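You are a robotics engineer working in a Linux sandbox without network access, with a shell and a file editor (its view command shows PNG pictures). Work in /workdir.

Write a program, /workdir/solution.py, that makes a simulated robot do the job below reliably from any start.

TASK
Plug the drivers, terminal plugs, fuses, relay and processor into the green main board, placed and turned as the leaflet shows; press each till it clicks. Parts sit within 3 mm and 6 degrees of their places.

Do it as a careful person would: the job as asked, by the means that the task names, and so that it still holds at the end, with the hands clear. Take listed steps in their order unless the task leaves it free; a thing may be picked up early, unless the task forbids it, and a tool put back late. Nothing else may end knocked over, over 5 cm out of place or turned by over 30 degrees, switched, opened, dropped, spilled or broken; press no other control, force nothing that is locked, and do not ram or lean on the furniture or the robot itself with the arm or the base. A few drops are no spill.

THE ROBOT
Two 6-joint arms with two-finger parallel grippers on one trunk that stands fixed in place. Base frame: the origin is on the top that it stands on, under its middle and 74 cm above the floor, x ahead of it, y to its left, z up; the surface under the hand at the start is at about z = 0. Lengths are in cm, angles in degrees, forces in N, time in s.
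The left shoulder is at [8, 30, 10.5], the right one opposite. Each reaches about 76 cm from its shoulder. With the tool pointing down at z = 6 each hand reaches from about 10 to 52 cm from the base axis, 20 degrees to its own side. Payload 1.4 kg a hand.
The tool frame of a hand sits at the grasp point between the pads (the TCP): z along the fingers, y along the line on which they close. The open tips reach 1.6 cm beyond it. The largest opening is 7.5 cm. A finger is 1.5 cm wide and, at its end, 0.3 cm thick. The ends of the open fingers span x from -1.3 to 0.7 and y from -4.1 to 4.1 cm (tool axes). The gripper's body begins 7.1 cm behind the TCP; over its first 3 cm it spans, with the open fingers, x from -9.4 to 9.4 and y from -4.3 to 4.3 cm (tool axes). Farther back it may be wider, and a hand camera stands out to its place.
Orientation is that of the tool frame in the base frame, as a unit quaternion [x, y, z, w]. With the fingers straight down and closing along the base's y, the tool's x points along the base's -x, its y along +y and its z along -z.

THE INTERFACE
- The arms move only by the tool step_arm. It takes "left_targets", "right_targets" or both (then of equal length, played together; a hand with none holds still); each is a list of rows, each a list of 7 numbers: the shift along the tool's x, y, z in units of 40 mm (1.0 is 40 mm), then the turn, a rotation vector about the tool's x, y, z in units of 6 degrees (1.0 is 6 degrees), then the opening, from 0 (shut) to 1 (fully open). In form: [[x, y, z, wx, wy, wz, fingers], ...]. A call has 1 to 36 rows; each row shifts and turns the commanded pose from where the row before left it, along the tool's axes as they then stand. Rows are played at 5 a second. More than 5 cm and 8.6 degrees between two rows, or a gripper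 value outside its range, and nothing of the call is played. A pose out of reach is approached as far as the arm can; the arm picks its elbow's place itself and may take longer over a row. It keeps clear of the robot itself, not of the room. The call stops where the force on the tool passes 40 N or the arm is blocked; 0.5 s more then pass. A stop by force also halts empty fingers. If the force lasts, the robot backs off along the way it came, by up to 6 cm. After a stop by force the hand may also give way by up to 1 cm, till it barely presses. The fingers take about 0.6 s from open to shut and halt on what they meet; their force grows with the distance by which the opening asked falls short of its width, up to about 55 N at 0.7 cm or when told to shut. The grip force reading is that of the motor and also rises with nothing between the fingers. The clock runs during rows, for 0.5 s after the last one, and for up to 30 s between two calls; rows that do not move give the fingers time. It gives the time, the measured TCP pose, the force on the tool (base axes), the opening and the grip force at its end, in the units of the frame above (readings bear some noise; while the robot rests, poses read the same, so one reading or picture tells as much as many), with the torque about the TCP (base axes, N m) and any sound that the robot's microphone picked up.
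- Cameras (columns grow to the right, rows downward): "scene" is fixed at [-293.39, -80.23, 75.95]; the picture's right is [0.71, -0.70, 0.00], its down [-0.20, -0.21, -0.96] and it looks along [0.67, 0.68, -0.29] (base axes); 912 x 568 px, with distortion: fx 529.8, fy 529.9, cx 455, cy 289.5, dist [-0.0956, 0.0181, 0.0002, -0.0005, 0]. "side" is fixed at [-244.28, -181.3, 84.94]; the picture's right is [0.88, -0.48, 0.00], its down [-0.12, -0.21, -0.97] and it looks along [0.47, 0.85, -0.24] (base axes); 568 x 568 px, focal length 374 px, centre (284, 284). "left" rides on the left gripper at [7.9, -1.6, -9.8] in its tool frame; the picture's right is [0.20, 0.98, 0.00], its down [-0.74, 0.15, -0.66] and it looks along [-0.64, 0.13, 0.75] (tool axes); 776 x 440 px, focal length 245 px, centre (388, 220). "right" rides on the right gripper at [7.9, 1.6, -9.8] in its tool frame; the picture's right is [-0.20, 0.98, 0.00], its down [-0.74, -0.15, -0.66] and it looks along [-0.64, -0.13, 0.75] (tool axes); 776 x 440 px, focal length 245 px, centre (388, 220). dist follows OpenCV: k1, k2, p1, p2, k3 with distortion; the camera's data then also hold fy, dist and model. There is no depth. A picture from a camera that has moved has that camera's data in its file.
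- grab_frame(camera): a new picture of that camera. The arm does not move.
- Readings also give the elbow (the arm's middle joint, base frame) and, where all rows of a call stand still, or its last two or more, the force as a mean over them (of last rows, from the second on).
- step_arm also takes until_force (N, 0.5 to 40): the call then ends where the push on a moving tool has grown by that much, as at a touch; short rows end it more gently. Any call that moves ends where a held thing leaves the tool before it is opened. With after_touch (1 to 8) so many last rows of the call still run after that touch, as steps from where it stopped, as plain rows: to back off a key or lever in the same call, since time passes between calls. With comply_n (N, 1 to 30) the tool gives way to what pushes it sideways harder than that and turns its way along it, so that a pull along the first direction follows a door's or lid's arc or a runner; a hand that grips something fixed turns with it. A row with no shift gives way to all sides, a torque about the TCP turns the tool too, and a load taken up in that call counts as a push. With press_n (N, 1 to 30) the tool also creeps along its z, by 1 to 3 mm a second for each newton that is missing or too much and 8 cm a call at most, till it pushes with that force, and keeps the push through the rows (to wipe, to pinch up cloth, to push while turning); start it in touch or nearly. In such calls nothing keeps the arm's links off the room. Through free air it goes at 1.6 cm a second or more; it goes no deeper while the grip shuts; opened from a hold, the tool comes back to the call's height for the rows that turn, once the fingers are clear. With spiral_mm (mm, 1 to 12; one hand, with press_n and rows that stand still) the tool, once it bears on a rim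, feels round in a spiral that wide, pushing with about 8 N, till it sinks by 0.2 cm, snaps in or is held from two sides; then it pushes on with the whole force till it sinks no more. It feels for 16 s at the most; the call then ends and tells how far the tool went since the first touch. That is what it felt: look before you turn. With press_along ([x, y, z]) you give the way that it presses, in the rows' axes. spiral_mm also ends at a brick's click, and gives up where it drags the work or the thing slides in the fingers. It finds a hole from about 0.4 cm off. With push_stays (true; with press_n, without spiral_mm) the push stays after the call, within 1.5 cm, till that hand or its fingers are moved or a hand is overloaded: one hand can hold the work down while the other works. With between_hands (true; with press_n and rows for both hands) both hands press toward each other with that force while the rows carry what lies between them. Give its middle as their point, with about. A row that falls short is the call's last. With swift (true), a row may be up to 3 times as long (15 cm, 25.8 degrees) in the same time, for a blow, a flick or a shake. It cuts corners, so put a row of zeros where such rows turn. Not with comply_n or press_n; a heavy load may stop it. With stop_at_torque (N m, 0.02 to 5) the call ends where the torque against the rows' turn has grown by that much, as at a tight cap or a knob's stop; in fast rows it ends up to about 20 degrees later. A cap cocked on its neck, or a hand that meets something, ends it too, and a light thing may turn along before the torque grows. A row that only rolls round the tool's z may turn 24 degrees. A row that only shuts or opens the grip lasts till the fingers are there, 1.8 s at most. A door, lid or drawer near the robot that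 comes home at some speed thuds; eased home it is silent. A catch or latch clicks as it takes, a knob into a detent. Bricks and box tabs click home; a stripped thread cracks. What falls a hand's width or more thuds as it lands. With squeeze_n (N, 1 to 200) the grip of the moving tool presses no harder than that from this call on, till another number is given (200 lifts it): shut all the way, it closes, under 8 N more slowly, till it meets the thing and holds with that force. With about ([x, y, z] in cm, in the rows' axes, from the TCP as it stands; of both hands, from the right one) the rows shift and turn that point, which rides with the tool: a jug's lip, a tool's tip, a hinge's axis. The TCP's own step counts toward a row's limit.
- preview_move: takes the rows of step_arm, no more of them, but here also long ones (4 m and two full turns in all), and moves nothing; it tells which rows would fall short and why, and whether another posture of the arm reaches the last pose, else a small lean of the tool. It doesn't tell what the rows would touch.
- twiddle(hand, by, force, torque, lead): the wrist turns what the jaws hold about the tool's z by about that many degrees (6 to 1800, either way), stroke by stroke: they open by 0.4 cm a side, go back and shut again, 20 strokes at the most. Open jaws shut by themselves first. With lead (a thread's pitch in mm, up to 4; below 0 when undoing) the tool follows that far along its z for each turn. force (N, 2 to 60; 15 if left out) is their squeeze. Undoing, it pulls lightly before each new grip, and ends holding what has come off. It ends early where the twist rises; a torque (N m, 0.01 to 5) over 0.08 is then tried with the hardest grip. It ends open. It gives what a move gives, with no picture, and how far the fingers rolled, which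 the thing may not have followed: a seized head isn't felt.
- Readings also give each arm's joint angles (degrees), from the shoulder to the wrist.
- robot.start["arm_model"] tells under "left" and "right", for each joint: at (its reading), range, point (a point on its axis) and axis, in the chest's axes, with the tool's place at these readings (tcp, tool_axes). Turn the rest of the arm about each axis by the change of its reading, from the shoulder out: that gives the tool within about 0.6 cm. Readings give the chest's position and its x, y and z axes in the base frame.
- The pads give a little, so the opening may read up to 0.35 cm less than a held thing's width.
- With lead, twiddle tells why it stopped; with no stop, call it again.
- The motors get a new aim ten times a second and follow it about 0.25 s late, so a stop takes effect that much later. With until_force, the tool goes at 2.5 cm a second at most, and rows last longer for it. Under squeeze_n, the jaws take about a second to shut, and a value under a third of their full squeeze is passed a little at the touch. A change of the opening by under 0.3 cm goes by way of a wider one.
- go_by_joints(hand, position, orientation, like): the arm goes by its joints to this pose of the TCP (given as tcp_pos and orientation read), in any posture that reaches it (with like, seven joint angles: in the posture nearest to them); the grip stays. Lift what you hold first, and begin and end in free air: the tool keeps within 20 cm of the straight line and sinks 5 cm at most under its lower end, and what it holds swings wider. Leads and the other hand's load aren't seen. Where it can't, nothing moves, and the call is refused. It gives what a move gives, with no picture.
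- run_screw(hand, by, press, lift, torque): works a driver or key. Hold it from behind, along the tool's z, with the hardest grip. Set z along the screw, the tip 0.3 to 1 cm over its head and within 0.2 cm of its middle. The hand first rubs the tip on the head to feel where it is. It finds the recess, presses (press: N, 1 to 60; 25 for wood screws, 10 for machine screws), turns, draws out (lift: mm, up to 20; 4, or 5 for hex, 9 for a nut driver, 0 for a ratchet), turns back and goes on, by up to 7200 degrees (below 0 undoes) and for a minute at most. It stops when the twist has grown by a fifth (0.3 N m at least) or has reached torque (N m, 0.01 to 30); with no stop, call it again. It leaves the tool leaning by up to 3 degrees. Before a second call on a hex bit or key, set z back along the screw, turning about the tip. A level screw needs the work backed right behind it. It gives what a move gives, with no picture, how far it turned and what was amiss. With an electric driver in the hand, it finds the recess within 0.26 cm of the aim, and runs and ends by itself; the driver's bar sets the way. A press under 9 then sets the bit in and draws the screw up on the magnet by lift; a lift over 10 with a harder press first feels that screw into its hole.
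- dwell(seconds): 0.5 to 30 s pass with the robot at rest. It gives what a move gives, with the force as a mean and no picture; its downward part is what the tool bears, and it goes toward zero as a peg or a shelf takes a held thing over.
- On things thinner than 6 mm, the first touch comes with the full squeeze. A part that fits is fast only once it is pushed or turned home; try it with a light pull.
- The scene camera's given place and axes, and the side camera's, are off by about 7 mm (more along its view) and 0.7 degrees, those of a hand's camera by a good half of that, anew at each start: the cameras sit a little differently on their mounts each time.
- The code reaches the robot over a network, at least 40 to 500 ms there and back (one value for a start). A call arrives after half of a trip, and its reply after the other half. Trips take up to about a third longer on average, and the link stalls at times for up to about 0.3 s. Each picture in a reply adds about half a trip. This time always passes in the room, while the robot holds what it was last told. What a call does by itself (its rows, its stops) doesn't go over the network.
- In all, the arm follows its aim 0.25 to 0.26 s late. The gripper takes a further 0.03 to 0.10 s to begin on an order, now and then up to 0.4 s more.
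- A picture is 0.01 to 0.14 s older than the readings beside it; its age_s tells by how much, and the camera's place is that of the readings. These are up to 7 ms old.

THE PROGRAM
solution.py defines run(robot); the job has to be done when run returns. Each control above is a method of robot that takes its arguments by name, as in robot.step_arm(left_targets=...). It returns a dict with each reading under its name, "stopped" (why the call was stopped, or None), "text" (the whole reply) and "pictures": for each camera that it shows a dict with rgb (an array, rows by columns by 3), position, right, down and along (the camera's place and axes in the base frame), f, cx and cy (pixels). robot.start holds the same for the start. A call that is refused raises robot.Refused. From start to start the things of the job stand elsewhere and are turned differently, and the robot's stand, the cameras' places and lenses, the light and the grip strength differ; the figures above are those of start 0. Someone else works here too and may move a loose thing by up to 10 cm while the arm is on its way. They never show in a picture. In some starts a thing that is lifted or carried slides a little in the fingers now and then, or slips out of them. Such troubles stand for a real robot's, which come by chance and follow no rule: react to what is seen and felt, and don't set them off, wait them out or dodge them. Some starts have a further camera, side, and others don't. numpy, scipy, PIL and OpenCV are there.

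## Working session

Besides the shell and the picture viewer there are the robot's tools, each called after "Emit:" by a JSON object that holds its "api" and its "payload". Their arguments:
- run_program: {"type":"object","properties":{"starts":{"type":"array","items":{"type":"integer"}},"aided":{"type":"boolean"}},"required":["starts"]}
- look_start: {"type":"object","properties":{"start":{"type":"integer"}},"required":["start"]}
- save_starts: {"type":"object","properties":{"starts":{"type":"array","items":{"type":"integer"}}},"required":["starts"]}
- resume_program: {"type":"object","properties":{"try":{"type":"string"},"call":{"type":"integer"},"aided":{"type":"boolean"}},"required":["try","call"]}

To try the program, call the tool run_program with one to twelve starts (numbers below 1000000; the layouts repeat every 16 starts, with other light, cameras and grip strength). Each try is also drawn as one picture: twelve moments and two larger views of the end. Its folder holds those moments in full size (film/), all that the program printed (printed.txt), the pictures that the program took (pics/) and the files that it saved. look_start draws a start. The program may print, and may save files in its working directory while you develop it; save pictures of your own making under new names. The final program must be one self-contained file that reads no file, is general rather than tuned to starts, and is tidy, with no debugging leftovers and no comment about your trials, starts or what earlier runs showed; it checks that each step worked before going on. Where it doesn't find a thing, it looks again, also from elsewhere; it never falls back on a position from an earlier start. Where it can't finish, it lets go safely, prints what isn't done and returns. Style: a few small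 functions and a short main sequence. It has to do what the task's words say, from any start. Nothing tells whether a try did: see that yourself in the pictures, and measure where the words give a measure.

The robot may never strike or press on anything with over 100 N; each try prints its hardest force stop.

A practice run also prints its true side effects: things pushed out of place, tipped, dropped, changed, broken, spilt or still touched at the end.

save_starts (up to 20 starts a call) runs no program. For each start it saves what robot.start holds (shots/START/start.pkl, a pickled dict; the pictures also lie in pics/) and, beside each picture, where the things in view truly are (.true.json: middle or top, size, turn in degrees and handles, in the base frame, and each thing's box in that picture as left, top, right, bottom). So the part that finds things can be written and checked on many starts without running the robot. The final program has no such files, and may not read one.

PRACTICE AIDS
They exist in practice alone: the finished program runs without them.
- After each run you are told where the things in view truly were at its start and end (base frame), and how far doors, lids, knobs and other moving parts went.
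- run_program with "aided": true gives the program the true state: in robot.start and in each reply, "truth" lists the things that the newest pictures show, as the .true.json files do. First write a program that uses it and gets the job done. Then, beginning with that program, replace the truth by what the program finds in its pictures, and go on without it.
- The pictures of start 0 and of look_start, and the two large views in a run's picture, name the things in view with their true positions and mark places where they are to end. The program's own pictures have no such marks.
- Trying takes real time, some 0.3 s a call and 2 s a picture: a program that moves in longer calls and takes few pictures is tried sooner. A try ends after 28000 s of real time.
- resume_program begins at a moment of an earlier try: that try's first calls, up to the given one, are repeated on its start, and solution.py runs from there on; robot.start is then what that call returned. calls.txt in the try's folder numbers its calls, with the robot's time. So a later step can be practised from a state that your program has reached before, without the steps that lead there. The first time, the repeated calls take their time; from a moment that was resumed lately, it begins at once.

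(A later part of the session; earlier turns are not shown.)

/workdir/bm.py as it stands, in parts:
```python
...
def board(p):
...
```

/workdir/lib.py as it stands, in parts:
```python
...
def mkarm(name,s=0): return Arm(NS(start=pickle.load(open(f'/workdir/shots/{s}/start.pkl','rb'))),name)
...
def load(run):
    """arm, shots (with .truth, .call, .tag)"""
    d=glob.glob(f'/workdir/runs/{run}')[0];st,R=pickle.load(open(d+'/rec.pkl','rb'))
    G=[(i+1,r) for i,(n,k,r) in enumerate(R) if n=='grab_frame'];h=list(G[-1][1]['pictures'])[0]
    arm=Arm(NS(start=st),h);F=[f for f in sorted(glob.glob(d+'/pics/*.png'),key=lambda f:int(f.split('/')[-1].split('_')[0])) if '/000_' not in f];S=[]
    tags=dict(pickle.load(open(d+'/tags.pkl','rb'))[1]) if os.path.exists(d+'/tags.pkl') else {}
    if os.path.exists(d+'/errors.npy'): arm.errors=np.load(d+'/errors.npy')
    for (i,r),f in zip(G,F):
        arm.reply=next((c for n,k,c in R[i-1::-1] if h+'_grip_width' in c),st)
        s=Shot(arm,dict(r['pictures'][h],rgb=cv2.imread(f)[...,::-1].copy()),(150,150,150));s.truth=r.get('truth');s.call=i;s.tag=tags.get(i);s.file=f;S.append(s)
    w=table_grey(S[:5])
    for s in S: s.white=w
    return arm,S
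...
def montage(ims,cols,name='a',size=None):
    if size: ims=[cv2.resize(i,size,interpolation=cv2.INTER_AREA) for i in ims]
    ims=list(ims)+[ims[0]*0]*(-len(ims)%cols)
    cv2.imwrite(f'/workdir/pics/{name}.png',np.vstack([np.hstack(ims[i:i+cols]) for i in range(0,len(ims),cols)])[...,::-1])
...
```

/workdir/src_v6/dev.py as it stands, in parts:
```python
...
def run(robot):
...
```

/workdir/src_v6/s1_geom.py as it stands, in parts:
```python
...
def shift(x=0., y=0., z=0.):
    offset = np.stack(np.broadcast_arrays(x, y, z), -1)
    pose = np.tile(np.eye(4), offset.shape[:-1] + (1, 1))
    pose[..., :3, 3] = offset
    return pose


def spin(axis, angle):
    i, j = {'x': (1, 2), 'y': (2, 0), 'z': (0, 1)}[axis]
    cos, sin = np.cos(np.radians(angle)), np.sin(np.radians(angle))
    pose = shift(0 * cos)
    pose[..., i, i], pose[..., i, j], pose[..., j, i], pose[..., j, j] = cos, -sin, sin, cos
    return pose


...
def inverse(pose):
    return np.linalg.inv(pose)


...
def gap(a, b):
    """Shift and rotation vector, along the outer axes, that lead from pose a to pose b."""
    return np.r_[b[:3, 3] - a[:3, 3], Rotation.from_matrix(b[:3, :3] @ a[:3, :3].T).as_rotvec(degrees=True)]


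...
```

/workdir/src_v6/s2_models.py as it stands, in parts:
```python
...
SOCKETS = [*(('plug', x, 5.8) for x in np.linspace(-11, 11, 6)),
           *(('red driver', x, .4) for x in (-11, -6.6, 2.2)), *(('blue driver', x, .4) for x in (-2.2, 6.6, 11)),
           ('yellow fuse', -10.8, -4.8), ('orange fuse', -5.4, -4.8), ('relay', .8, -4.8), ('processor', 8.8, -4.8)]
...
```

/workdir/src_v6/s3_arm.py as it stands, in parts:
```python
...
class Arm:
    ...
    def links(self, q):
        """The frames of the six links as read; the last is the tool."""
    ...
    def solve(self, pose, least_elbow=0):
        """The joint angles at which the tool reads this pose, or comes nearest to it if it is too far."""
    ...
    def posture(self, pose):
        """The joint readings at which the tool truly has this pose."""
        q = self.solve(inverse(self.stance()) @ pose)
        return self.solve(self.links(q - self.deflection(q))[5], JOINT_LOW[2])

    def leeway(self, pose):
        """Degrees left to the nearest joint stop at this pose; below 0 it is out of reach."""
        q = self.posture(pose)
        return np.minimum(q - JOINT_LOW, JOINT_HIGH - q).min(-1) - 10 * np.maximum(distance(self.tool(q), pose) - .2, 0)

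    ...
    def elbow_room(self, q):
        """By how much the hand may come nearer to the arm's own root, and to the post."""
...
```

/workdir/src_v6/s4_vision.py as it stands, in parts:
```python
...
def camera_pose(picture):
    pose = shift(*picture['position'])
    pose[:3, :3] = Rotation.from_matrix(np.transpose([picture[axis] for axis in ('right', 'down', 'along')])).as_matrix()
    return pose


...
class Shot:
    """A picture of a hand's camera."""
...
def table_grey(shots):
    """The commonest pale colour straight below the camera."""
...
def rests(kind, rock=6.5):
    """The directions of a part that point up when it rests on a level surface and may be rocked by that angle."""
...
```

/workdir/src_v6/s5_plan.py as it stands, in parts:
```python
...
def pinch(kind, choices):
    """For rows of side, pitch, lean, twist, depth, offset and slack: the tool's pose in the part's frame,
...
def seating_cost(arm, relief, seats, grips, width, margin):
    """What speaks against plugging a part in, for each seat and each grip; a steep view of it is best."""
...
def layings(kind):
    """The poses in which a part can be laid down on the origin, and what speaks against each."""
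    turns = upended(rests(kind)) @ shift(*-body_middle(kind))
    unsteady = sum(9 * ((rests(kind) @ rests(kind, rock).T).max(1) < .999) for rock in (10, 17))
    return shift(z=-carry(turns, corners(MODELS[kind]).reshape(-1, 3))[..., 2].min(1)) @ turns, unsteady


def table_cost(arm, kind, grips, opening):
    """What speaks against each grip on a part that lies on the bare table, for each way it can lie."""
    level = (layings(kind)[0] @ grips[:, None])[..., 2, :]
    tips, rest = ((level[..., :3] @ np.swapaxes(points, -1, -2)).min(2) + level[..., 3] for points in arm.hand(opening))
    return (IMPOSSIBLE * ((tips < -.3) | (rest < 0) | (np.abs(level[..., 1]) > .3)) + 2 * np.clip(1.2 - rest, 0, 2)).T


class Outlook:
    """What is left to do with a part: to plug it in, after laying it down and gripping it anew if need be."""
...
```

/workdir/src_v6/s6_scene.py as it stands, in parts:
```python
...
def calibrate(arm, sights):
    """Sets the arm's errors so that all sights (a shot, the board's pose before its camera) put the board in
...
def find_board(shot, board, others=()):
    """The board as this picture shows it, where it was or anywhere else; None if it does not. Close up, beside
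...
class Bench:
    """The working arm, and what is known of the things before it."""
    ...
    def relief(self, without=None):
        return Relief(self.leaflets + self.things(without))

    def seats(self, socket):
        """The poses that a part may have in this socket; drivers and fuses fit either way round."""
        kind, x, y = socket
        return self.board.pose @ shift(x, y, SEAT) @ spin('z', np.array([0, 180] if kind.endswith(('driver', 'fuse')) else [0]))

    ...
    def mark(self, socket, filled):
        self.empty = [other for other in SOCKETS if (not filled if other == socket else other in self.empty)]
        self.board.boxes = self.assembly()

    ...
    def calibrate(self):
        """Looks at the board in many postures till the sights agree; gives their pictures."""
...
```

View /workdir/runs/041_start54/film.png

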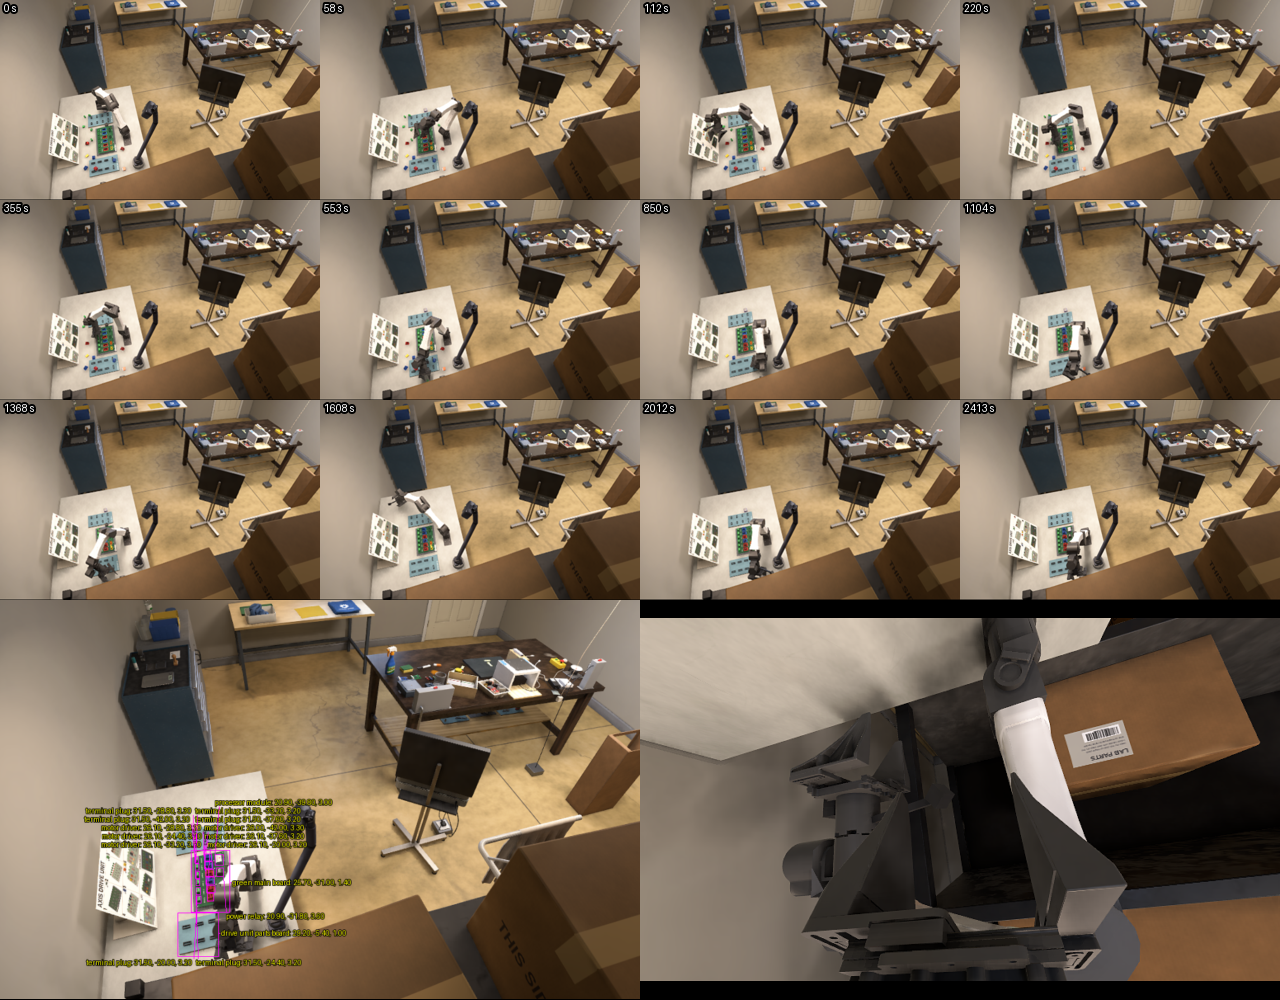

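```bash
cd /workdir && ls runs/041_start54 runs/041_start54/film && ls runs/041_start54/pics | wc -l && tail -400 runs/041_start54/calls.txt | cut -c1-200 | head -30
```

```text
runs/041_start54:
calls.txt
film
film.png
pics
printed.txt
solution.py

runs/041_start54/film:
00_0s.png
01_58s.png
02_112s.png
03_220s.png
04_355s.png
05_553s.png
06_850s.png
07_1104s.png
08_1368s.png
09_1608s.png
10_2012s.png
11_2413s.png
568
571 1357.0 s step_arm
572 1358.4 s step_arm
573 1363.0 s step_arm
574 1363.3 s grab_frame
575 1368.0 s step_arm
576 1368.3 s grab_frame
577 1374.1 s step_arm
578 1374.4 s grab_frame
579 1376.9 s step_arm
580 1379.2 s step_arm
581 1380.3 s step_arm
582 1381.9 s step_arm
583 1382.2 s grab_frame
584 1384.8 s step_arm
585 1385.1 s grab_frame
586 1386.9 s step_arm
587 1389.1 s step_arm
588 1390.3 s step_arm
589 1391.8 s step_arm
590 1398.5 s step_arm
591 1398.8 s grab_frame
592 1405.2 s step_arm
593 1405.5 s grab_frame
594 1416.1 s step_arm
595 1416.4 s grab_frame
596 1419.0 s step_arm
597 1421.2 s step_arm
598 1423.5 s step_arm
599 1424.7 s step_arm
600 1426.3 s step_arm
```

```bash
cd /workdir && export OMP_NUM_THREADS=1 && ls runs/041_start54/pics | tail -4; cat runs/041_start54/pics/$(ls runs/041_start54/pics | grep json | tail -1); cat > fin.py <<'E'
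from lib import *
def shots_of(run):
    """for final (no rec) runs: list of (call,t,file,camera json)"""
    D='/workdir/runs/'+run.replace('_','_start')
    C=[l.split() for l in open(D+'/calls.txt') if l[0].isdigit()]
    G=[(int(c[0]),float(c[1])) for c in C if c[3]=='grab_frame']
    F=[f for f in sorted(glob.glob(D+'/pics/*.png'),key=lambda f:int(f.split('/')[-1].split('_')[0])) if '/000_' not in f]
    return [(c,t,f,json.load(open(f[:-4]+'.json'))) for (c,t),f in zip(G,F)]
def sheet(run,calls,cols=3,size=(388,220)):
    S=shots_of(run);ims=[]
    for c in calls:
        s=min(S,key=lambda s:abs(s[0]-c));im=cv2.resize(cv2.imread(s[2])[::-1,::-1,::-1],size,interpolation=cv2.INTER_AREA).copy()
        cv2.putText(im,f'{run}:{s[0]}',(4,16),0,.5,(0,255,255),1);ims.append(im)
    montage(ims,cols)
E
cat > /tmp/t.py <<'E'
from fin import *
S=shots_of('041_54');arm=mkarm('right',6)
for c,t,f,j in S:
    if c>440:
        q=arm.solve(camera_pose(j)@inverse(arm.given_mount));T=arm.links(q)[5]
        print(c,int(t),q.round().astype(int),T[:3,3].round(1),end=' | ' if c%2 else '\n')
E
python3 - < /tmp/t.py | cut -c1-400 | head -90
```

```text
935_right.json
935_right.png
937_right.json
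937_right.png
{"position": [21.99, 5.56, 18.25], "right": [-0.5381, -0.5723, -0.6188], "down": [-0.764, 0.0211, 0.6448], "along": [-0.356, 0.8198, -0.4486], "f": 244.6, "cx": 388.0, "cy": 220.0, "age_s": 0.031}441 1073 [ 62  20 110  86 108 -20] [ 19.8 -18.1   8.1] | 443 1076 [ 62  22 113  81 108 -19] [ 19.8 -18.2   6. ] | 452 1094 [ 46 -28 134  63  65 -54] [ 15.  -15.2   9. ]
454 1098 [68 23 86 63 68 -1] [13.7  6.2  9.3]
456 1103 [ 77  21  84  61 117 103] [19.5 11.4 11.5]
458 1118 [  70   21   96   74   59 -114] [12.4  3.   5.7]
463 1125 [  70   21   94   78   59 -115] [12.5  2.6  6.9] | 466 1130 [ 71  30  83  67  57 -92] [14.   9.9  5.9]
472 1141 [ 84  14 101  25 100 -73] [18.1 16.  12.5]
487 1172 [ 70  18  82  55  72 -35] [17.5 10.6 13.7] | 489 1178 [ 75  14  94  46 104  99] [17.1 13.6 12.5] | 491 1184 [76 28 83 65 95 94] [13.4 10.7  6.2] | 496 1192 [76 28 81 68 95 94] [13.1 10.5  7.3]
498 1196 [76 28 83 65 95 94] [13.3 10.6  6.2]
504 1206 [ 76   6 108  29 109  93] [17.6 12.8 12.2]
506 1212 [ 73  26  72  65  74 -33] [15.8 10.8 12.8]
508 1221 [ 80  27  83  65  77 -82] [13.4 10.1  6.5]
513 1229 [ 80  29  79  68  77 -83] [13.8 10.2  7.2] | 516 1235 [ 79  29  82  65  78 -83] [14.3 10.1  5.9]
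522 1246 [  75   12   99   55   72 -108] [15.2  8.4  9.6]
524 1253 [ 60   3 135 -20  70  76] [19.1 12.  11.9]
526 1260 [67 31 83 65 77 84] [14.5 10.6  6.2]
531 1268 [67 31 81 67 77 84] [14.4 10.4  7.1] | 533 1272 [67 30 84 64 77 84] [14.6 10.2  6. ] | 539 1282 [ 76  25  82  59 107  81] [17.4 11.8  8.7] | 541 1289 [  76   20   89   54   68 -104] [14.3 13.7 10. ] | 543 1300 [ 78  29  82  67 104  96] [14.2 10.5  6.2] | 548 1308 [ 79  29  80  69 104  96] [14.1 10.3  7. ]
550 1316 [ 77  28  83  65  74 -85] [14.6 10.1  6.1]
556 1326 [ 79  24  76  67  76 -89] [14.1 12.5 12.3]
558 1330 [81 20 92 41 83 -2] [11.1 13.   8.8]
560 1338 [69 31 83 64 80 85] [14.4 10.6  5.9]
566 1348 [68 30 81 67 80 85] [14.5 10.4  6.9]
568 1351 [67 30 83 64 80 85] [14.9 10.3  6.1]
574 1363 [ 61  14 117  -4  49  48] [15.2 14.5 11.8]
576 1368 [ 53  34  80  70  53 111] [21.2 11.4  9.6]
578 1374 [64 32 84 65 71 82] [15.  10.   6.2]
583 1382 [64 31 82 67 72 82] [14.7  9.8  7.1] | 585 1385 [64 32 83 65 71 81] [15.  10.1  6.1] | 591 1398 [-41   3 111  72 125  48] [ 18.7 -50.   10. ] | 593 1405 [ -48  -33  148   21   64 -104] [ 28.6 -50.   11.1] | 595 1416 [-54  -2 120  57  91  47] [ 22.8 -48.4   6.7] | 601 1426 [-54  -2 117  60  91  48] [ 22.8 -48.3   7.7] | 603 1431 [-30  28  89  68  78  62] [ 40.  -41.    5.7] | 609 1441 [-21
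622 1478 [68 36 84 63 50 84] [ 8.1 12.7  7.7]
628 1490 [ 69  -1 131  -3  84 109] [16.  13.1 12.6]
631 1495 [58 33 85 81 60 57] [13.1  3.2  8.2] | 633 1501 [71 18 89 50 69 65] [10.7 12.9 13.9] | 635 1508 [ 73   4 102  30  53 -89] [13.4 15.3 18.9] | 637 1515 [ 60 -17 144  10  56  77] [ 9.3  2.  11.3] | 639 1526 [ 10  -2 111  73  80   7] [ 26.1 -23.   11.2] | 641 1533 [-17   3 100  58  50 112] [ 44.2 -27.5  20.8] | 643 1540 [ -33   -6   94   78  111 -104] [ 25.4 -54.5  22.8] | 645 1544 [  10  -22
656 1570 [-44 -13 122  68 138 -74] [ 10.2 -55.3  18.4]
658 1573 [ -5 -13 119  71 137 -96] [ 27.  -47.   19.8]
660 1579 [60 29 69 74 47 67] [13.8 12.5 19.1]
663 1611 [-83  50  62   1 102 103] [ 15.  -99.5  15.1] | 665 1619 [ -80   59   46    9   70 -106] [  20.1 -101.3   15.3] | 667 1625 [-18 -29 123  71  70 -23] [ 22.8 -31.3  14.1] | 669 1631 [-19   5  91  81 120 -85] [ 30.2 -51.2  20.3] | 671 1637 [ 28  16  84  65  58 110] [36.4  0.  19.2] | 673 1641 [-20  29  62  78  56  96] [ 51.  -32.4  21.1] | 675 1644 [-47  21  71  71  50 100] [ 44.9 -50.9  23.
682 1661 [ 8 18 75 61 69 98] [ 49.3 -14.   21.8]
685 1667 [-55  22  78  52  51  99] [ 43.7 -59.7  21.2] | 688 1674 [64  4 83 77 66 91] [11.2  5.1 24.2]
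691 1682 [ -22   -5  116   65  135 -102] [ 25.1 -53.9  17.4] | 694 1712 [-69  58  51   2  94 106] [ 35.1 -96.5  13.9]
696 1719 [ -71   51   63    1   57 -101] [ 33.2 -93.6  13.5]
698 1730 [-15 -29 123  71  70 -24] [ 22.8 -30.3  14. ]
700 1735 [ 13  -5 100  66  49  85] [32.  -9.6 24.3]
702 1740 [-44  20  71  71  50 100] [ 45.8 -48.6  24.3]
704 1747 [-33  11 103  81 125 -60] [ 19.7 -54.1  14.3]
706 1750 [  5   1 115  68 139 -98] [ 33.8 -43.3  16.6]
708 1754 [  37   14   97   63  132 -107] [ 43.7 -19.6  15.8]
710 1761 [66 10 79 63 63 79] [11.5 11.2 25. ]
713 1767 [ -2  27  69  71  54 106] [ 50.5 -18.4  20. ] | 715 1772 [-50  -7 123  80 125 -65] [  6.7 -50.8  13.8] | 717 1776 [-12   3  93  80 119 -98] [ 33.3 -48.   20.3] | 720 1783 [  60   33   77   45  133 -111] [43.6  5.7 15.3]
723 1813 [-71  59  51   2  94 106] [ 32.9 -97.5  13.9] | 725 1815 [-73  62  41   8  85 104] [ 33.  -98.   16.6] | 727 1826 [ -2  -2 105  78  74  -4] [ 27.5 -26.5  13.7] | 729 1832 [ -4  27  64  80  56 104] [ 49.3 -20.4  21.1] | 731 1839 [  1   7 103  78 128 -80] [ 33.  -43.2  16.2] | 734 1843 [-35   5  91  81 121 -85] [ 23.4 -57.   20.5]
737 1850 [ 60  -8 102  76  68  91] [10.6 -1.7 20. ] | 739 1854 [ 16  23  69  44  76 111] [55.6 -7.7 25. ] | 741 1858 [-28  23  74  79  59  95] [ 46.3 -37.2  19. ] | 744 1863 [ 22  37  63  77  50 104] [42.4 -0.1 16.1]
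746 1869 [-53 -17 115  80 118 -61] [  8.1 -51.1  18. ]
749 1876 [-58  41  40  81  54  87] [ 42.8 -63.6  22.6] | 751 1884 [68  7 91 51 47 92] [ 7.  11.5 25.7] | 754 1913 [-73  50  63   1 102 104] [ 27.1 -96.7  14.7]
756 1920 [ -71   59   45    9   70 -106] [ 31.4 -98.2  15.2]
758 1929 [-18 -29 123  71  70 -23] [ 22.6 -31.2  14.2]
760 1934 [ 28  -8 113  74  53  68] [19.3 -8.1 17.8]
762 1939 [-49  -3 121  47  42 110] [ 37.5 -43.3  16.1]
764 1947 [-24  -6 100  76 132 -79] [ 23.8 -53.8  24.2]
766 1953 [  5  16  99  49  50 104] [ 44.3 -12.7  14.6]
768 1957 [-25  26  71  77  52 102] [ 49.2 -34.9  19.5]
771 1963 [ 56  28  63  81  56 105] [19.  12.6 21.2] | 773 1966 [ 22  28  63  80  56 105] [40.8 -1.9 20.9] | 775 1973 [-15 -14 118  82 139 -65] [ 19.  -49.1  20.9] | 777 1976 [ -3  20  85  70 137 -87] [ 42.2 -47.2  19.2] | 779 1980 [-57  -9  92  80 118 -81] [ 10.8 -58.8  25.7] | 781 2012 [ 75  16  98  40  88 107] [12.8 15.6 10.7] | 784 2019 [82 20 91 41 83 -2] [10.2 13.1  9.1]
786 2029 [74 31 83 63 65 92] [ 6.7 13.2  7.8]
792 2040 [75 31 81 65 65 91] [ 6.5 13.1  8.6]
794 2045 [-44 -12 131  74  74  48] [ 20.5 -33.4   8.4]
797 2051 [-44 -10 135  69  74  48] [ 20.4 -33.1   6.2] | 806 2067 [-13 -16 125  70 110  66] [ 23.6 -36.    9. ]
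808 2073 [-72  18  97  24  72  28] [ 27.2 -72.3  10.8]
810 2079 [ -68   12  100   55   72 -108] [ 22.  -66.1   9.7]
812 2085 [-59  37  68  74  97 -64] [ 22.7 -68.6   7.2]
817 2094 [-58  37  67  75  97 -64] [ 22.7 -68.5   7.9] | 819 2098 [-26  -9 122  69  93 -22] [ 21.  -40.1   8.8] | 821 2102 [-26  -7 126  64  94 -23] [ 20.9 -40.2   6.4] | 830 2119 [-21 -31 134  60  74 -52] [ 23.3 -35.1   9.4]
832 2123 [ 25  -8 122  34  97 -26] [ 37.  -19.5  10. ]
834 2127 [ 28   6 110  52 125   3] [ 36.5 -24.3  10. ]
836 2131 [ -3 -13 127  35  86  12] [ 35.7 -29.2   9.3]
838 2135 [ -2  -6 119  45  80 -33] [ 35.6 -30.5   8.7]
841 2140 [ -6  -1 115  47  93 -38] [ 36.3 -36.8   8.7] | 843 2143 [-19   7 107  53  83 -60] [ 37.2 -42.8   8.1] | 846 2149 [ 36  -7 122  75  66 -82] [ 19.8 -16.7   8.2]
848 2153 [ 25  -8 121  72  69 -98] [ 24.9 -19.2   8.3]
851 2158 [   0  -56  153   41   67 -110] [ 28.8 -27.3  11.4] | 853 2162 [   7  -56  153   40   67 -110] [ 28.3 -24.7  11.4] | 855 2166 [-17 -29 136  49  68 -99] [ 30.2 -35.3   9.9] | 857 2169 [-30 -22 133  39  66 -88] [ 32.5 -42.4  10.7] | 859 2175 [ -9  -6 126  43 140  -4] [ 27.7 -46.6  11.2] | 861 2183 [-23 -35 145  39 139 112] [ 24.6 -48.4  11.8] | 864 2191 [ 45 -57 146  55 128  89] [ 23.6 -22.
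867 2196 [ -2 -56 146  55 129  90] [ 23.5 -37.5  12.1] | 869 2200 [-43 -61 155  38 115  94] [ 19.9 -47.4  11.9] | 872 2209 [ 74  -4 131  -4 106  84] [18.2 11.9 13.4]
874 2215 [ 84  14 101  25 100 -73] [17.8 15.9 12.3]
```

```bash
cd /workdir && export OMP_NUM_THREADS=1 && cat > /tmp/t.py <<'E'
from fin import *
sheet('041_54',[458,463,466,472,491,496,498,504,508,513,516,522,526,531,533,539],4)
E
python3 - < /tmp/t.py
```

```text
(no output)
```

View /workdir/pics/a.png

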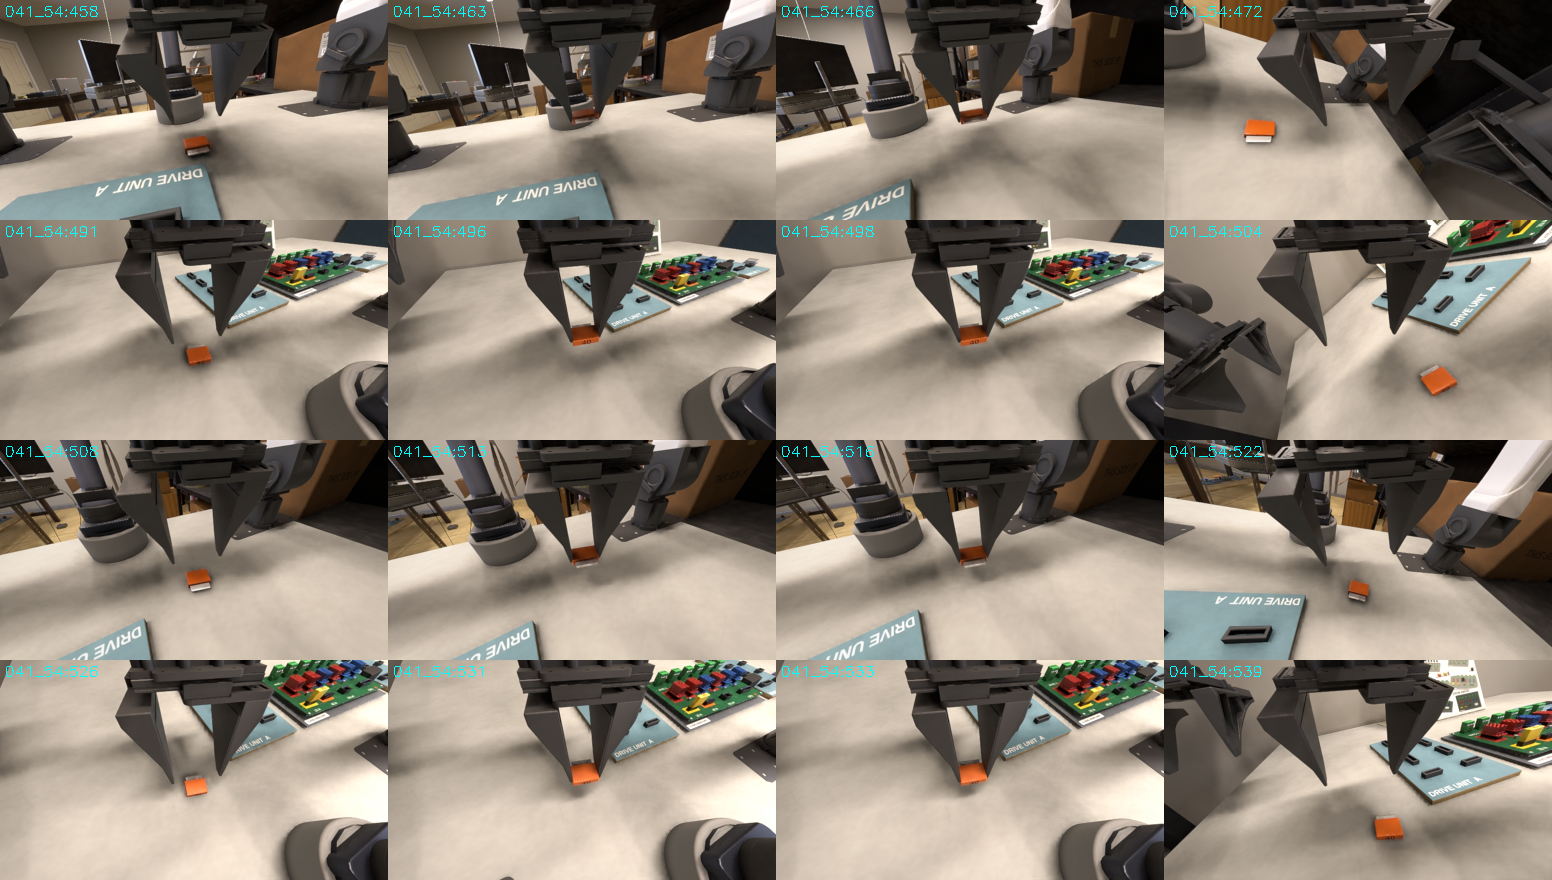

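```bash
cd /workdir && export OMP_NUM_THREADS=1 && cat >> fin.py <<'E'
def bench_of(run,name,board,n=10):
    """calibrated bench from a final run's first pictures"""
    S=shots_of(run);D='/workdir/runs/'+run.replace('_','_start');s=int(run.split('_')[1])%16
    arm=mkarm(name,s);idle=mkarm('left' if name=='right' else 'right',s);b=Bench(arm,idle);b.board.pose=shift(*board[:2])@spin('z',board[2]);sights=[]
    for c,t,f,j in S[:n]:
        shot=Shot(arm,dict(j,rgb=cv2.imread(f)[...,::-1].copy()));fb=find_board(shot,b.board)
        if fb: sights.append((shot,inverse(shot.camera)@fb.pose))
    b.board.pose,m=calibrate(arm,sights);print(m,gap(np.eye(4),b.board.pose),arm.errors);b.white=table_grey([s for s,_ in sights]);return b
E
cat > /tmp/t.py <<'E'
from fin import *
b=bench_of('041_54','right',(25.7,-31,-90));arm=b.arm
for s in SOCKETS[:13]: b.mark(s,True)
pickle.dump((arm.errors,b.board.pose),open('/tmp/b54.pkl','wb'))
sock=SOCKETS[13];rel=b.relief();seats=b.seats(sock)
for side in (0,1):
  for pitch in range(-60,61,6):
    ch=np.array([[side,pitch,0,0,d,0,1.1] for d in np.arange(-.3,.8,.15)])
    g,o,w,r=pinch(sock[0],ch);c=seating_cost(arm,rel,seats,g,w,.4);t=table_cost(arm,sock[0],g,o)
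    out=[]
    for k in (0,1):
        i=c[k].argmin() if c[k].min()<299 else 3;P=seats[k]@g[i];q=arm.posture(P);out.append(f'{c[k,i]:.0f} {q.round().astype(int)} lee {arm.leeway(P):.0f} er {arm.elbow_room(q)[0]:.1f}')
    print(side,pitch,'table',t.min(1).round(),' || '.join(out))
print(rests(sock[0]),layings(sock[0])[1])
o=Outlook(arm,rel,sock[0],seats);print(o.when_laid)
E
python3 - < /tmp/t.py
```

```text
[2.9  1.32 1.51 1.14 1.53 1.15 0.9  1.66 1.4  2.19] [ 24.5  -31.07   0.     0.     0.   -89.95] [-0.01  0.05  0.18  2.75 -0.38 -2.55  0.    0.02 -0.    0.02  0.05 -0.    0.21 -0.65 -0.14  0.07  0.1  -0.03  0.    0.   -0.37 -0.02 -1.12  0.  ]
0 -60 table [  0. 104. 104. 104. 104.] 350 [ 52  13 127  91 122 160] lee -44 er 3.2 || 344 [ -33   -2  141   82   44 -140] lee -24 er 1.3
0 -54 table [  0. 104. 104. 104. 104.] 343 [ 50   7 128  88 121 155] lee -39 er 3.3 || 340 [ -29   -9  142   79   46 -131] lee -15 er 1.3
0 -48 table [  2. 104. 104. 104. 104.] 337 [ 47   1 130  85 120 150] lee -34 er 2.9 || 323 [ -24  -15  142   75   48 -121] lee -5 er 1.3
0 -42 table [104. 104. 104. 104. 104.] 331 [ 43  -4 132  82 119 144] lee -28 er 2.6 || 10 [ -18  -21  142   72   51 -111] lee 5 er 1.2
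0 -36 table [104. 104. 104. 104. 104.] 325 [ 39 -10 134  79 117 138] lee -22 er 2.3 || 9 [ -12  -25  142   70   55 -102] lee 14 er 1.3
0 -30 table [104. 104. 104. 104. 104.] 319 [ 34 -15 135  76 114 131] lee -15 er 2.1 || 11 [ -5 -28 141  67  60 -93] lee 19 er 1.3
0 -24 table [104. 104. 104. 104. 104.] 312 [ 29 -20 137  73 111 123] lee -7 er 1.9 || 11 [  3 -30 141  65  66 -84] lee 21 er 1.4
0 -18 table [104. 104. 104. 104. 104.] 6 [ 22 -24 138  71 107 116] lee 0 er 1.7 || 8 [ 11 -30 141  64  72 -76] lee 22 er 1.6
0 -12 table [104. 104. 104. 104. 104.] 5 [ 16 -27 139  69 102 108] lee 8 er 1.7 || 4 [ 19 -29 140  63  79 -68] lee 23 er 1.9
0 -6 table [104. 104. 104. 104. 104.] 6 [  8 -29 140  67  96 100] lee 16 er 1.6 || 2 [ 26 -26 139  63  84 -61] lee 23 er 2.2
0 0 table [104. 104. 104. 104. 104.] 6 [  0 -29 141  66  90  92] lee 20 er 1.5 || 1 [ 32 -23 138  63  90 -55] lee 23 er 2.5
0 6 table [104. 104. 104. 104. 104.] 5 [ -8 -28 142  65  85  84] lee 21 er 1.5 || 1 [ 37 -19 137  63  94 -50] lee 23 er 2.9
0 12 table [104. 104. 104. 104. 104.] 2 [-15 -26 143  65  79  77] lee 21 er 1.5 || 1 [ 42 -14 135  64  99 -45] lee 22 er 3.3
0 18 table [104. 104. 104. 104. 104.] 2 [-22 -23 143  64  74  70] lee 22 er 1.5 || 1 [ 46  -9 134  66 102 -41] lee 20 er 3.7
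0 24 table [104. 104. 104. 104. 104.] 2 [-28 -18 143  64  70  63] lee 22 er 1.5 || 1 [ 49  -3 132  67 105 -36] lee 19 er 4.2
0 30 table [104. 104. 104. 104. 104.] 2 [-32 -13 143  64  66  57] lee 22 er 1.6 || 2 [ 52   3 130  69 108 -32] lee 17 er 4.6
0 36 table [104. 104. 104. 104. 102.] 136 [-36  -7 143  65  63  51] lee 21 er 1.6 || 16 [ 54   9 128  71 110 -29] lee 15 er 4.7
0 42 table [104. 104. 104. 104.   0.] 174 [-39   0 143  65  60  45] lee 21 er 1.6 || 137 [ 55  14 126  73 112 -25] lee 13 er 4.5
0 48 table [104. 104. 104. 104.   0.] 211 [-42   7 142  66  57  40] lee 20 er 1.7 || 156 [ 57  20 125  75 114 -22] lee 11 er 4.1
0 54 table [104. 104. 104. 104.   0.] 248 [-44  14 141  67  55  34] lee 19 er 1.9 || 179 [ 58  26 123  78 115 -18] lee 8 er 3.8
0 60 table [104. 104. 104. 104.   0.] 283 [-45  21 139  68  53  29] lee 18 er 2.2 || 202 [ 59  32 121  80 117 -15] lee 6 er 3.6
1 -60 table [104.   0. 104. 104. 104.] 246 [ 90 -60 162  76 150  93] lee 3 er -1.2 || 354 [   9   25  113  100   82 -173] lee -57 er 6.6
1 -54 table [104.   1. 104. 104. 104.] 263 [ 71 -70 160  64 140  63] lee 5 er -1.7 || 353 [  10   19  116   97   83 -172] lee -56 er 6.5
1 -48 table [104. 104. 104. 104. 104.] 230 [ 55 -71 159  57 127  46] lee 6 er -1.2 || 351 [  10   13  119   93   83 -171] lee -55 er 6.1
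1 -42 table [104. 104. 104. 104. 104.] 184 [ 42 -66 157  53 116  36] lee 8 er -0.4 || 350 [  11    7  122   90   83 -170] lee -54 er 5.6
1 -36 table [104. 104. 104. 104. 104.] 160 [ 32 -59 155  50 108  30] lee 10 er -0.0 || 349 [  12    1  126   87   83 -168] lee -52 er 4.7
1 -30 table [104. 104. 104. 104. 104.] 159 [ 27 -53 151  52 103  27] lee 14 er -0.2 || 347 [  13   -5  129   84   84 -167] lee -51 er 3.6
1 -24 table [104. 104. 104. 104. 104.] 43 [ 23 -45 148  53  99  23] lee 17 er 0.0 || 345 [  14  -12  132   81   84 -165] lee -49 er 2.5
1 -18 table [104. 104. 104. 104. 104.] 23 [ 19 -38 144  54  96  21] lee 21 er 0.5 || 343 [  16  -18  136   78   85 -163] lee -47 er 1.4
1 -12 table [104. 104. 104. 104. 104.] 9 [ 17 -31 141  56  93  19] lee 24 er 1.2 || 343 [  18  -25  139   75   86 -160] lee -44 er 0.4
1 -6 table [104. 104. 104. 104. 104.] 2 [ 15 -24 138  58  92  17] lee 27 er 2.1 || 342 [  21  -32  143   73   88 -157] lee -41 er -0.6
1 0 table [104. 104. 104. 104. 104.] 1 [ 13 -17 134  61  90  16] lee 25 er 3.1 || 340 [  24  -39  146   71   90 -153] lee -37 er -1.5
1 6 table [104. 104. 104. 104. 104.] 1 [ 12 -10 131  63  89  14] lee 23 er 3.8 || 339 [  29  -46  150   69   93 -148] lee -32 er -2.2
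1 12 table [104. 104. 104. 104. 104.] 1 [ 11  -4 127  66  88  13] lee 20 er 4.3 || 336 [  36  -53  153   68   97 -142] lee -26 er -2.9
1 18 table [104. 104. 104. 104. 104.] 1 [ 10   3 124  69  87  12] lee 17 er 4.8 || 333 [  46  -59  156   68  103 -132] lee -16 er -3.0
1 24 table [104. 104. 104. 104. 104.] 1 [ 10   9 120  72  86  11] lee 14 er 5.0 || 330 [  60  -63  159   70  110 -120] lee -4 er -2.6
1 30 table [104. 104. 104. 104. 104.] 2 [  9  15 117  76  86  10] lee 10 er 5.4 || 408 [  77  -63  161   72  119 -102] lee 4 er -3.5
1 36 table [104. 104. 104. 104. 104.] 140 [  9  21 114  79  85   9] lee 7 er 5.4 || 459 [ 95 -58 164  75 125 -81] lee 1 er -4.2
1 42 table [104. 104. 104.   1. 104.] 180 [  8  27 111  82  85   9] lee 4 er 5.6 || 329 [110 -48 166  76 129 -62] lee -1 er -4.4
1 48 table [104. 104. 104.   0. 104.] 220 [  8  32 108  85  84   8] lee 1 er 5.9 || 331 [121 -35 169  73 129 -46] lee -4 er -4.5
1 54 table [104. 104. 104.   0. 104.] 305 [  8  37 107  88  84   7] lee -2 er 6.0 || 331 [129 -20 170  67 129 -34] lee -5 er -4.4
1 60 table [104. 104. 104.   0. 104.] 300 [  8  43 104  91  84   6] lee -5 er 6.4 || 300 [134  -4 171  59 129 -26] lee -6 er -4.0
[[-1.  0.  0.]
 [ 0. -1.  0.]
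 [ 0.  0. -1.]
 [ 0.  1.  0.]
 [ 1.  0.  0.]] [9 0 0 0 9]
[128.19 119.19 119.19 119.19 128.19]
```

```bash
cd /workdir && cat src/dev.py | cut -c1-330; cat build.py; ls exp; cat exp/wedge.py | head -30
```

```text
import pickle, time, traceback, builtins
np.set_printoptions(precision=2,suppress=True,linewidth=200)
TRUTH={};REC=[];LOG=[]
def log(*a):
    LOG.append(f'[{len(REC)+BASE}] '+' '.join(str(np.round(x,2)) if isinstance(x,(float,np.floating)) else str(x) for x in a))
    open('log.txt','a').write(LOG[-1]+'\n')
T0=time.time();LIMIT=globals().get('LIMIT',4500)
NAMES={'driver':'motor driver','plug':'terminal plug','fuse':'plug-in fuse','relay':'power relay','processor':'processor module'}
def describe(bench,part):
    s=f'{part.kind} at {part.middle} r {np.linalg.norm((part.middle-bench.arm.foot)[:2]):.0f} up {part.pose[2,:3]} yaw {heading(part.pose[:3,0]):.0f} sh {part.share:.2f} cv {part.cover:.2f}'
    T=[t for t in TRUTH.get('all',[]) if t['name']==NAMES[part.kind.split()[-1]]]
    if T and 'board' in TRUTH:
        b=TRUTH['board'];P=Thing(part.kind,shift(*b['centre'][:2])@spin('z',b['yaw'])@inverse(bench.board.pose)@part.pose);t=min(T[::-1],key=lambda t:np.linalg.norm(P.middle-t['centre'])-2*any(t is u for u in TRUTH['now']))
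        per=180 if ' ' in part.kind else 360
        s+=f" | d {P.middle-t['centre']} tilt {np.degrees(np.arccos(np.clip(P.pose[2,2],-1,1))):.0f}/{t['tilt']} dyaw {(heading(P.pose[:3,0])-t['yaw']+per/2)%per-per/2:.0f}"
    return s
def in_hand(bench,part):
    return describe(bench,replace(part,pose=bench.arm.tool()@part.pose)).split('|')[-1].split(']')[-1]
def verdict(bench):
    if 'board' not in TRUTH: return ''
    TRUTH['all']=[];S=[]
    for _ in range(2): S.append(bench.look_at(carry(bench.board.pose,BOARD_POINTS),24,S))
    b=TRUTH['board'];B=shift(*b['centre'][:2])@spin('z',b['yaw']);bad=[]
    for i,(k,x,y) in enumerate(SOCKETS):
        m=Thing(k,B@shift(x,y,SEAT)).middle;per=180 if ' ' in k else 360
        if not any(t['name']==NAMES[k.split()[-1]] and np.abs(m-t['centre']).max()<.3 and abs((t['yaw']-b['yaw']+per/2)%per-per/2)<5 for t in TRUTH['all']): bad.append(i+1)
    return f' bad {bad} '
def note(tr):
    TRUTH['now']=tr;TRUTH['all']=(TRUTH.get('all',[])+tr)[-400:]
    for t in tr:
        if 'main' in t['name']: TRUTH['board']=t
class Recorder:
    def __init__(s,robot):
        s.robot=robot;s.start=robot.start;s.Refused=robot.Refused
    def __getattr__(s,name):
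        def call(**kw):
            if time.time()-T0>LIMIT: raise TimeoutError('dev limit')
            try: r=getattr(s.robot,name)(**kw)
            except s.Refused as e:
                REC.append((name,kw,{'refused':str(e)}));log('REFUSED',name,e);raise
            c={k:v for k,v in r.items() if k!='pictures'}
            c['pictures']={k:{a:b for a,b in p.items() if a!='rgb'} for k,p in r['pictures'].items()}
            REC.append((name,kw,c))
            if r.get('truth'): note(r['truth'])
            extra=[l for l in r['text'].splitlines() if not l.startswith(('t:','left_','right_','chest','taken','left joints','right joints','stops so far'))]
            if extra: log('SAYS',' | '.join(extra))
            return r
        return call
STATES={}
def checkpoint(bench,**extra):
    a=bench.arm;pack=lambda T:[(t.kind,t.pose,t.share,t.cover,0.,t.boxes) for t in T]
    STATES[len(REC)+BASE]=pickle.dumps(dict(arm={k:v for k,v in vars(a).items() if k not in('robot','reply','held','given_up')},held=pack([a.held])[0] if a.held else None,lost=bench.lost_at,reply={k:v for k,v in a.reply.items() if k!='pictures'},white=bench.white,empty=bench.empty,
        lists={k:pack(getattr(bench,k)) for k in('body','leaflets','trays','loose')},board=pack([bench.board])[0],truth=TRUTH,extra=extra,chance=CHANCE.bit_generator.state))
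    return f'checkpoint {len(REC)+BASE} t={a.reply["t"]}'
def restore(robot,blob):
    d=pickle.loads(blob);a=Arm.__new__(Arm);vars(a).update(d['arm']);a.robot=robot;a.reply=d['reply'];b=Bench.__new__(Bench);b.arm=a;b.white=d['white'];b.empty=d['empty'];b.board=Thing(*d['board'])
    for k,v in d['lists'].items(): setattr(b,k,[Thing(*t[:4]) for t in v])
    a.held=Thing(*d['held'][:4]) if d.get('held') else None;b.lost_at=d.get('lost');vars(a).setdefault('clicks',0);vars(a).setdefault('popped',False);b.troubles={};b.tried=set();vars(a).setdefault('mishaps',[]);vars(a).setdefault('given_up',[]);a.given_up=[];vars(a).setdefault('droop',0);vars(a).setdefault('balks',1)
    TRUTH.update(d['truth']);lookouts(a);CHANCE.bit_generator.state=d['chance'];return b,d['extra']
BASE=globals().get('BASE',0)
_run=run
def run(robot):
    t=time.time()
    try: _run(Recorder(robot))
    except Exception: log(traceback.format_exc());print(LOG[-1].splitlines()[-1])
    finally:
        st={k:v for k,v in robot.start.items() if k!='pictures'};st['pictures']={k:{a:b for a,b in p.items() if a!='rgb'} for k,p in robot.start['pictures'].items()}
        pickle.dump((st,REC),open('rec.pkl','wb'));pickle.dump(STATES,open('states.pkl','wb'));open('log.txt','w').write('\n'.join(LOG)+'\n')
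        print('real %.0f s, cpu %.0f s'%(time.time()-t,time.process_time()))
#!/usr/bin/env python3
"""build.py [final | exp/file.py ... | RUN:CALL]: dev builds append the recording harness; RUN:CALL embeds a checkpoint as STATE"""
import sys,glob,pickle
a=sys.argv[1:]
s=''.join(open(f).read() for f in sorted(glob.glob('/workdir/src/s[0-9]_*.py')))
def piece(f):
    if ':' not in f: return open(f).read()
    run,call=f.split(':');return f"\nBASE={call}\nSTATE={pickle.load(open(f'/workdir/runs/{run}/states.pkl','rb'))[int(call)]!r}\n"
if a==['final']: s=''.join(l for l in s.splitlines(True) if not l.lstrip().startswith('log('))
else: s+='\n'+''.join(map(piece,a))+open('/workdir/src/dev.py').read()
open('/workdir/solution.py','w').write(s);compile(s,'solution.py','exec');print(len(s.splitlines()),'lines')
base.py
cap.py
collect.py
dyn.py
far2.py
far3.py
ins1.py
lim.py
limit.py
order.py
p1.py
p2.py
p3.py
p4.py
p5.py
quick.py
self.py
self2.py
survey.py
wedge.py
LIMIT=900
def run(robot):
    bench,X=restore(robot,STATE);bench.troubles={};s=[s for s in SOCKETS if s[0]=='yellow fuse'][0]
    fill(bench,s);finish(bench)
```

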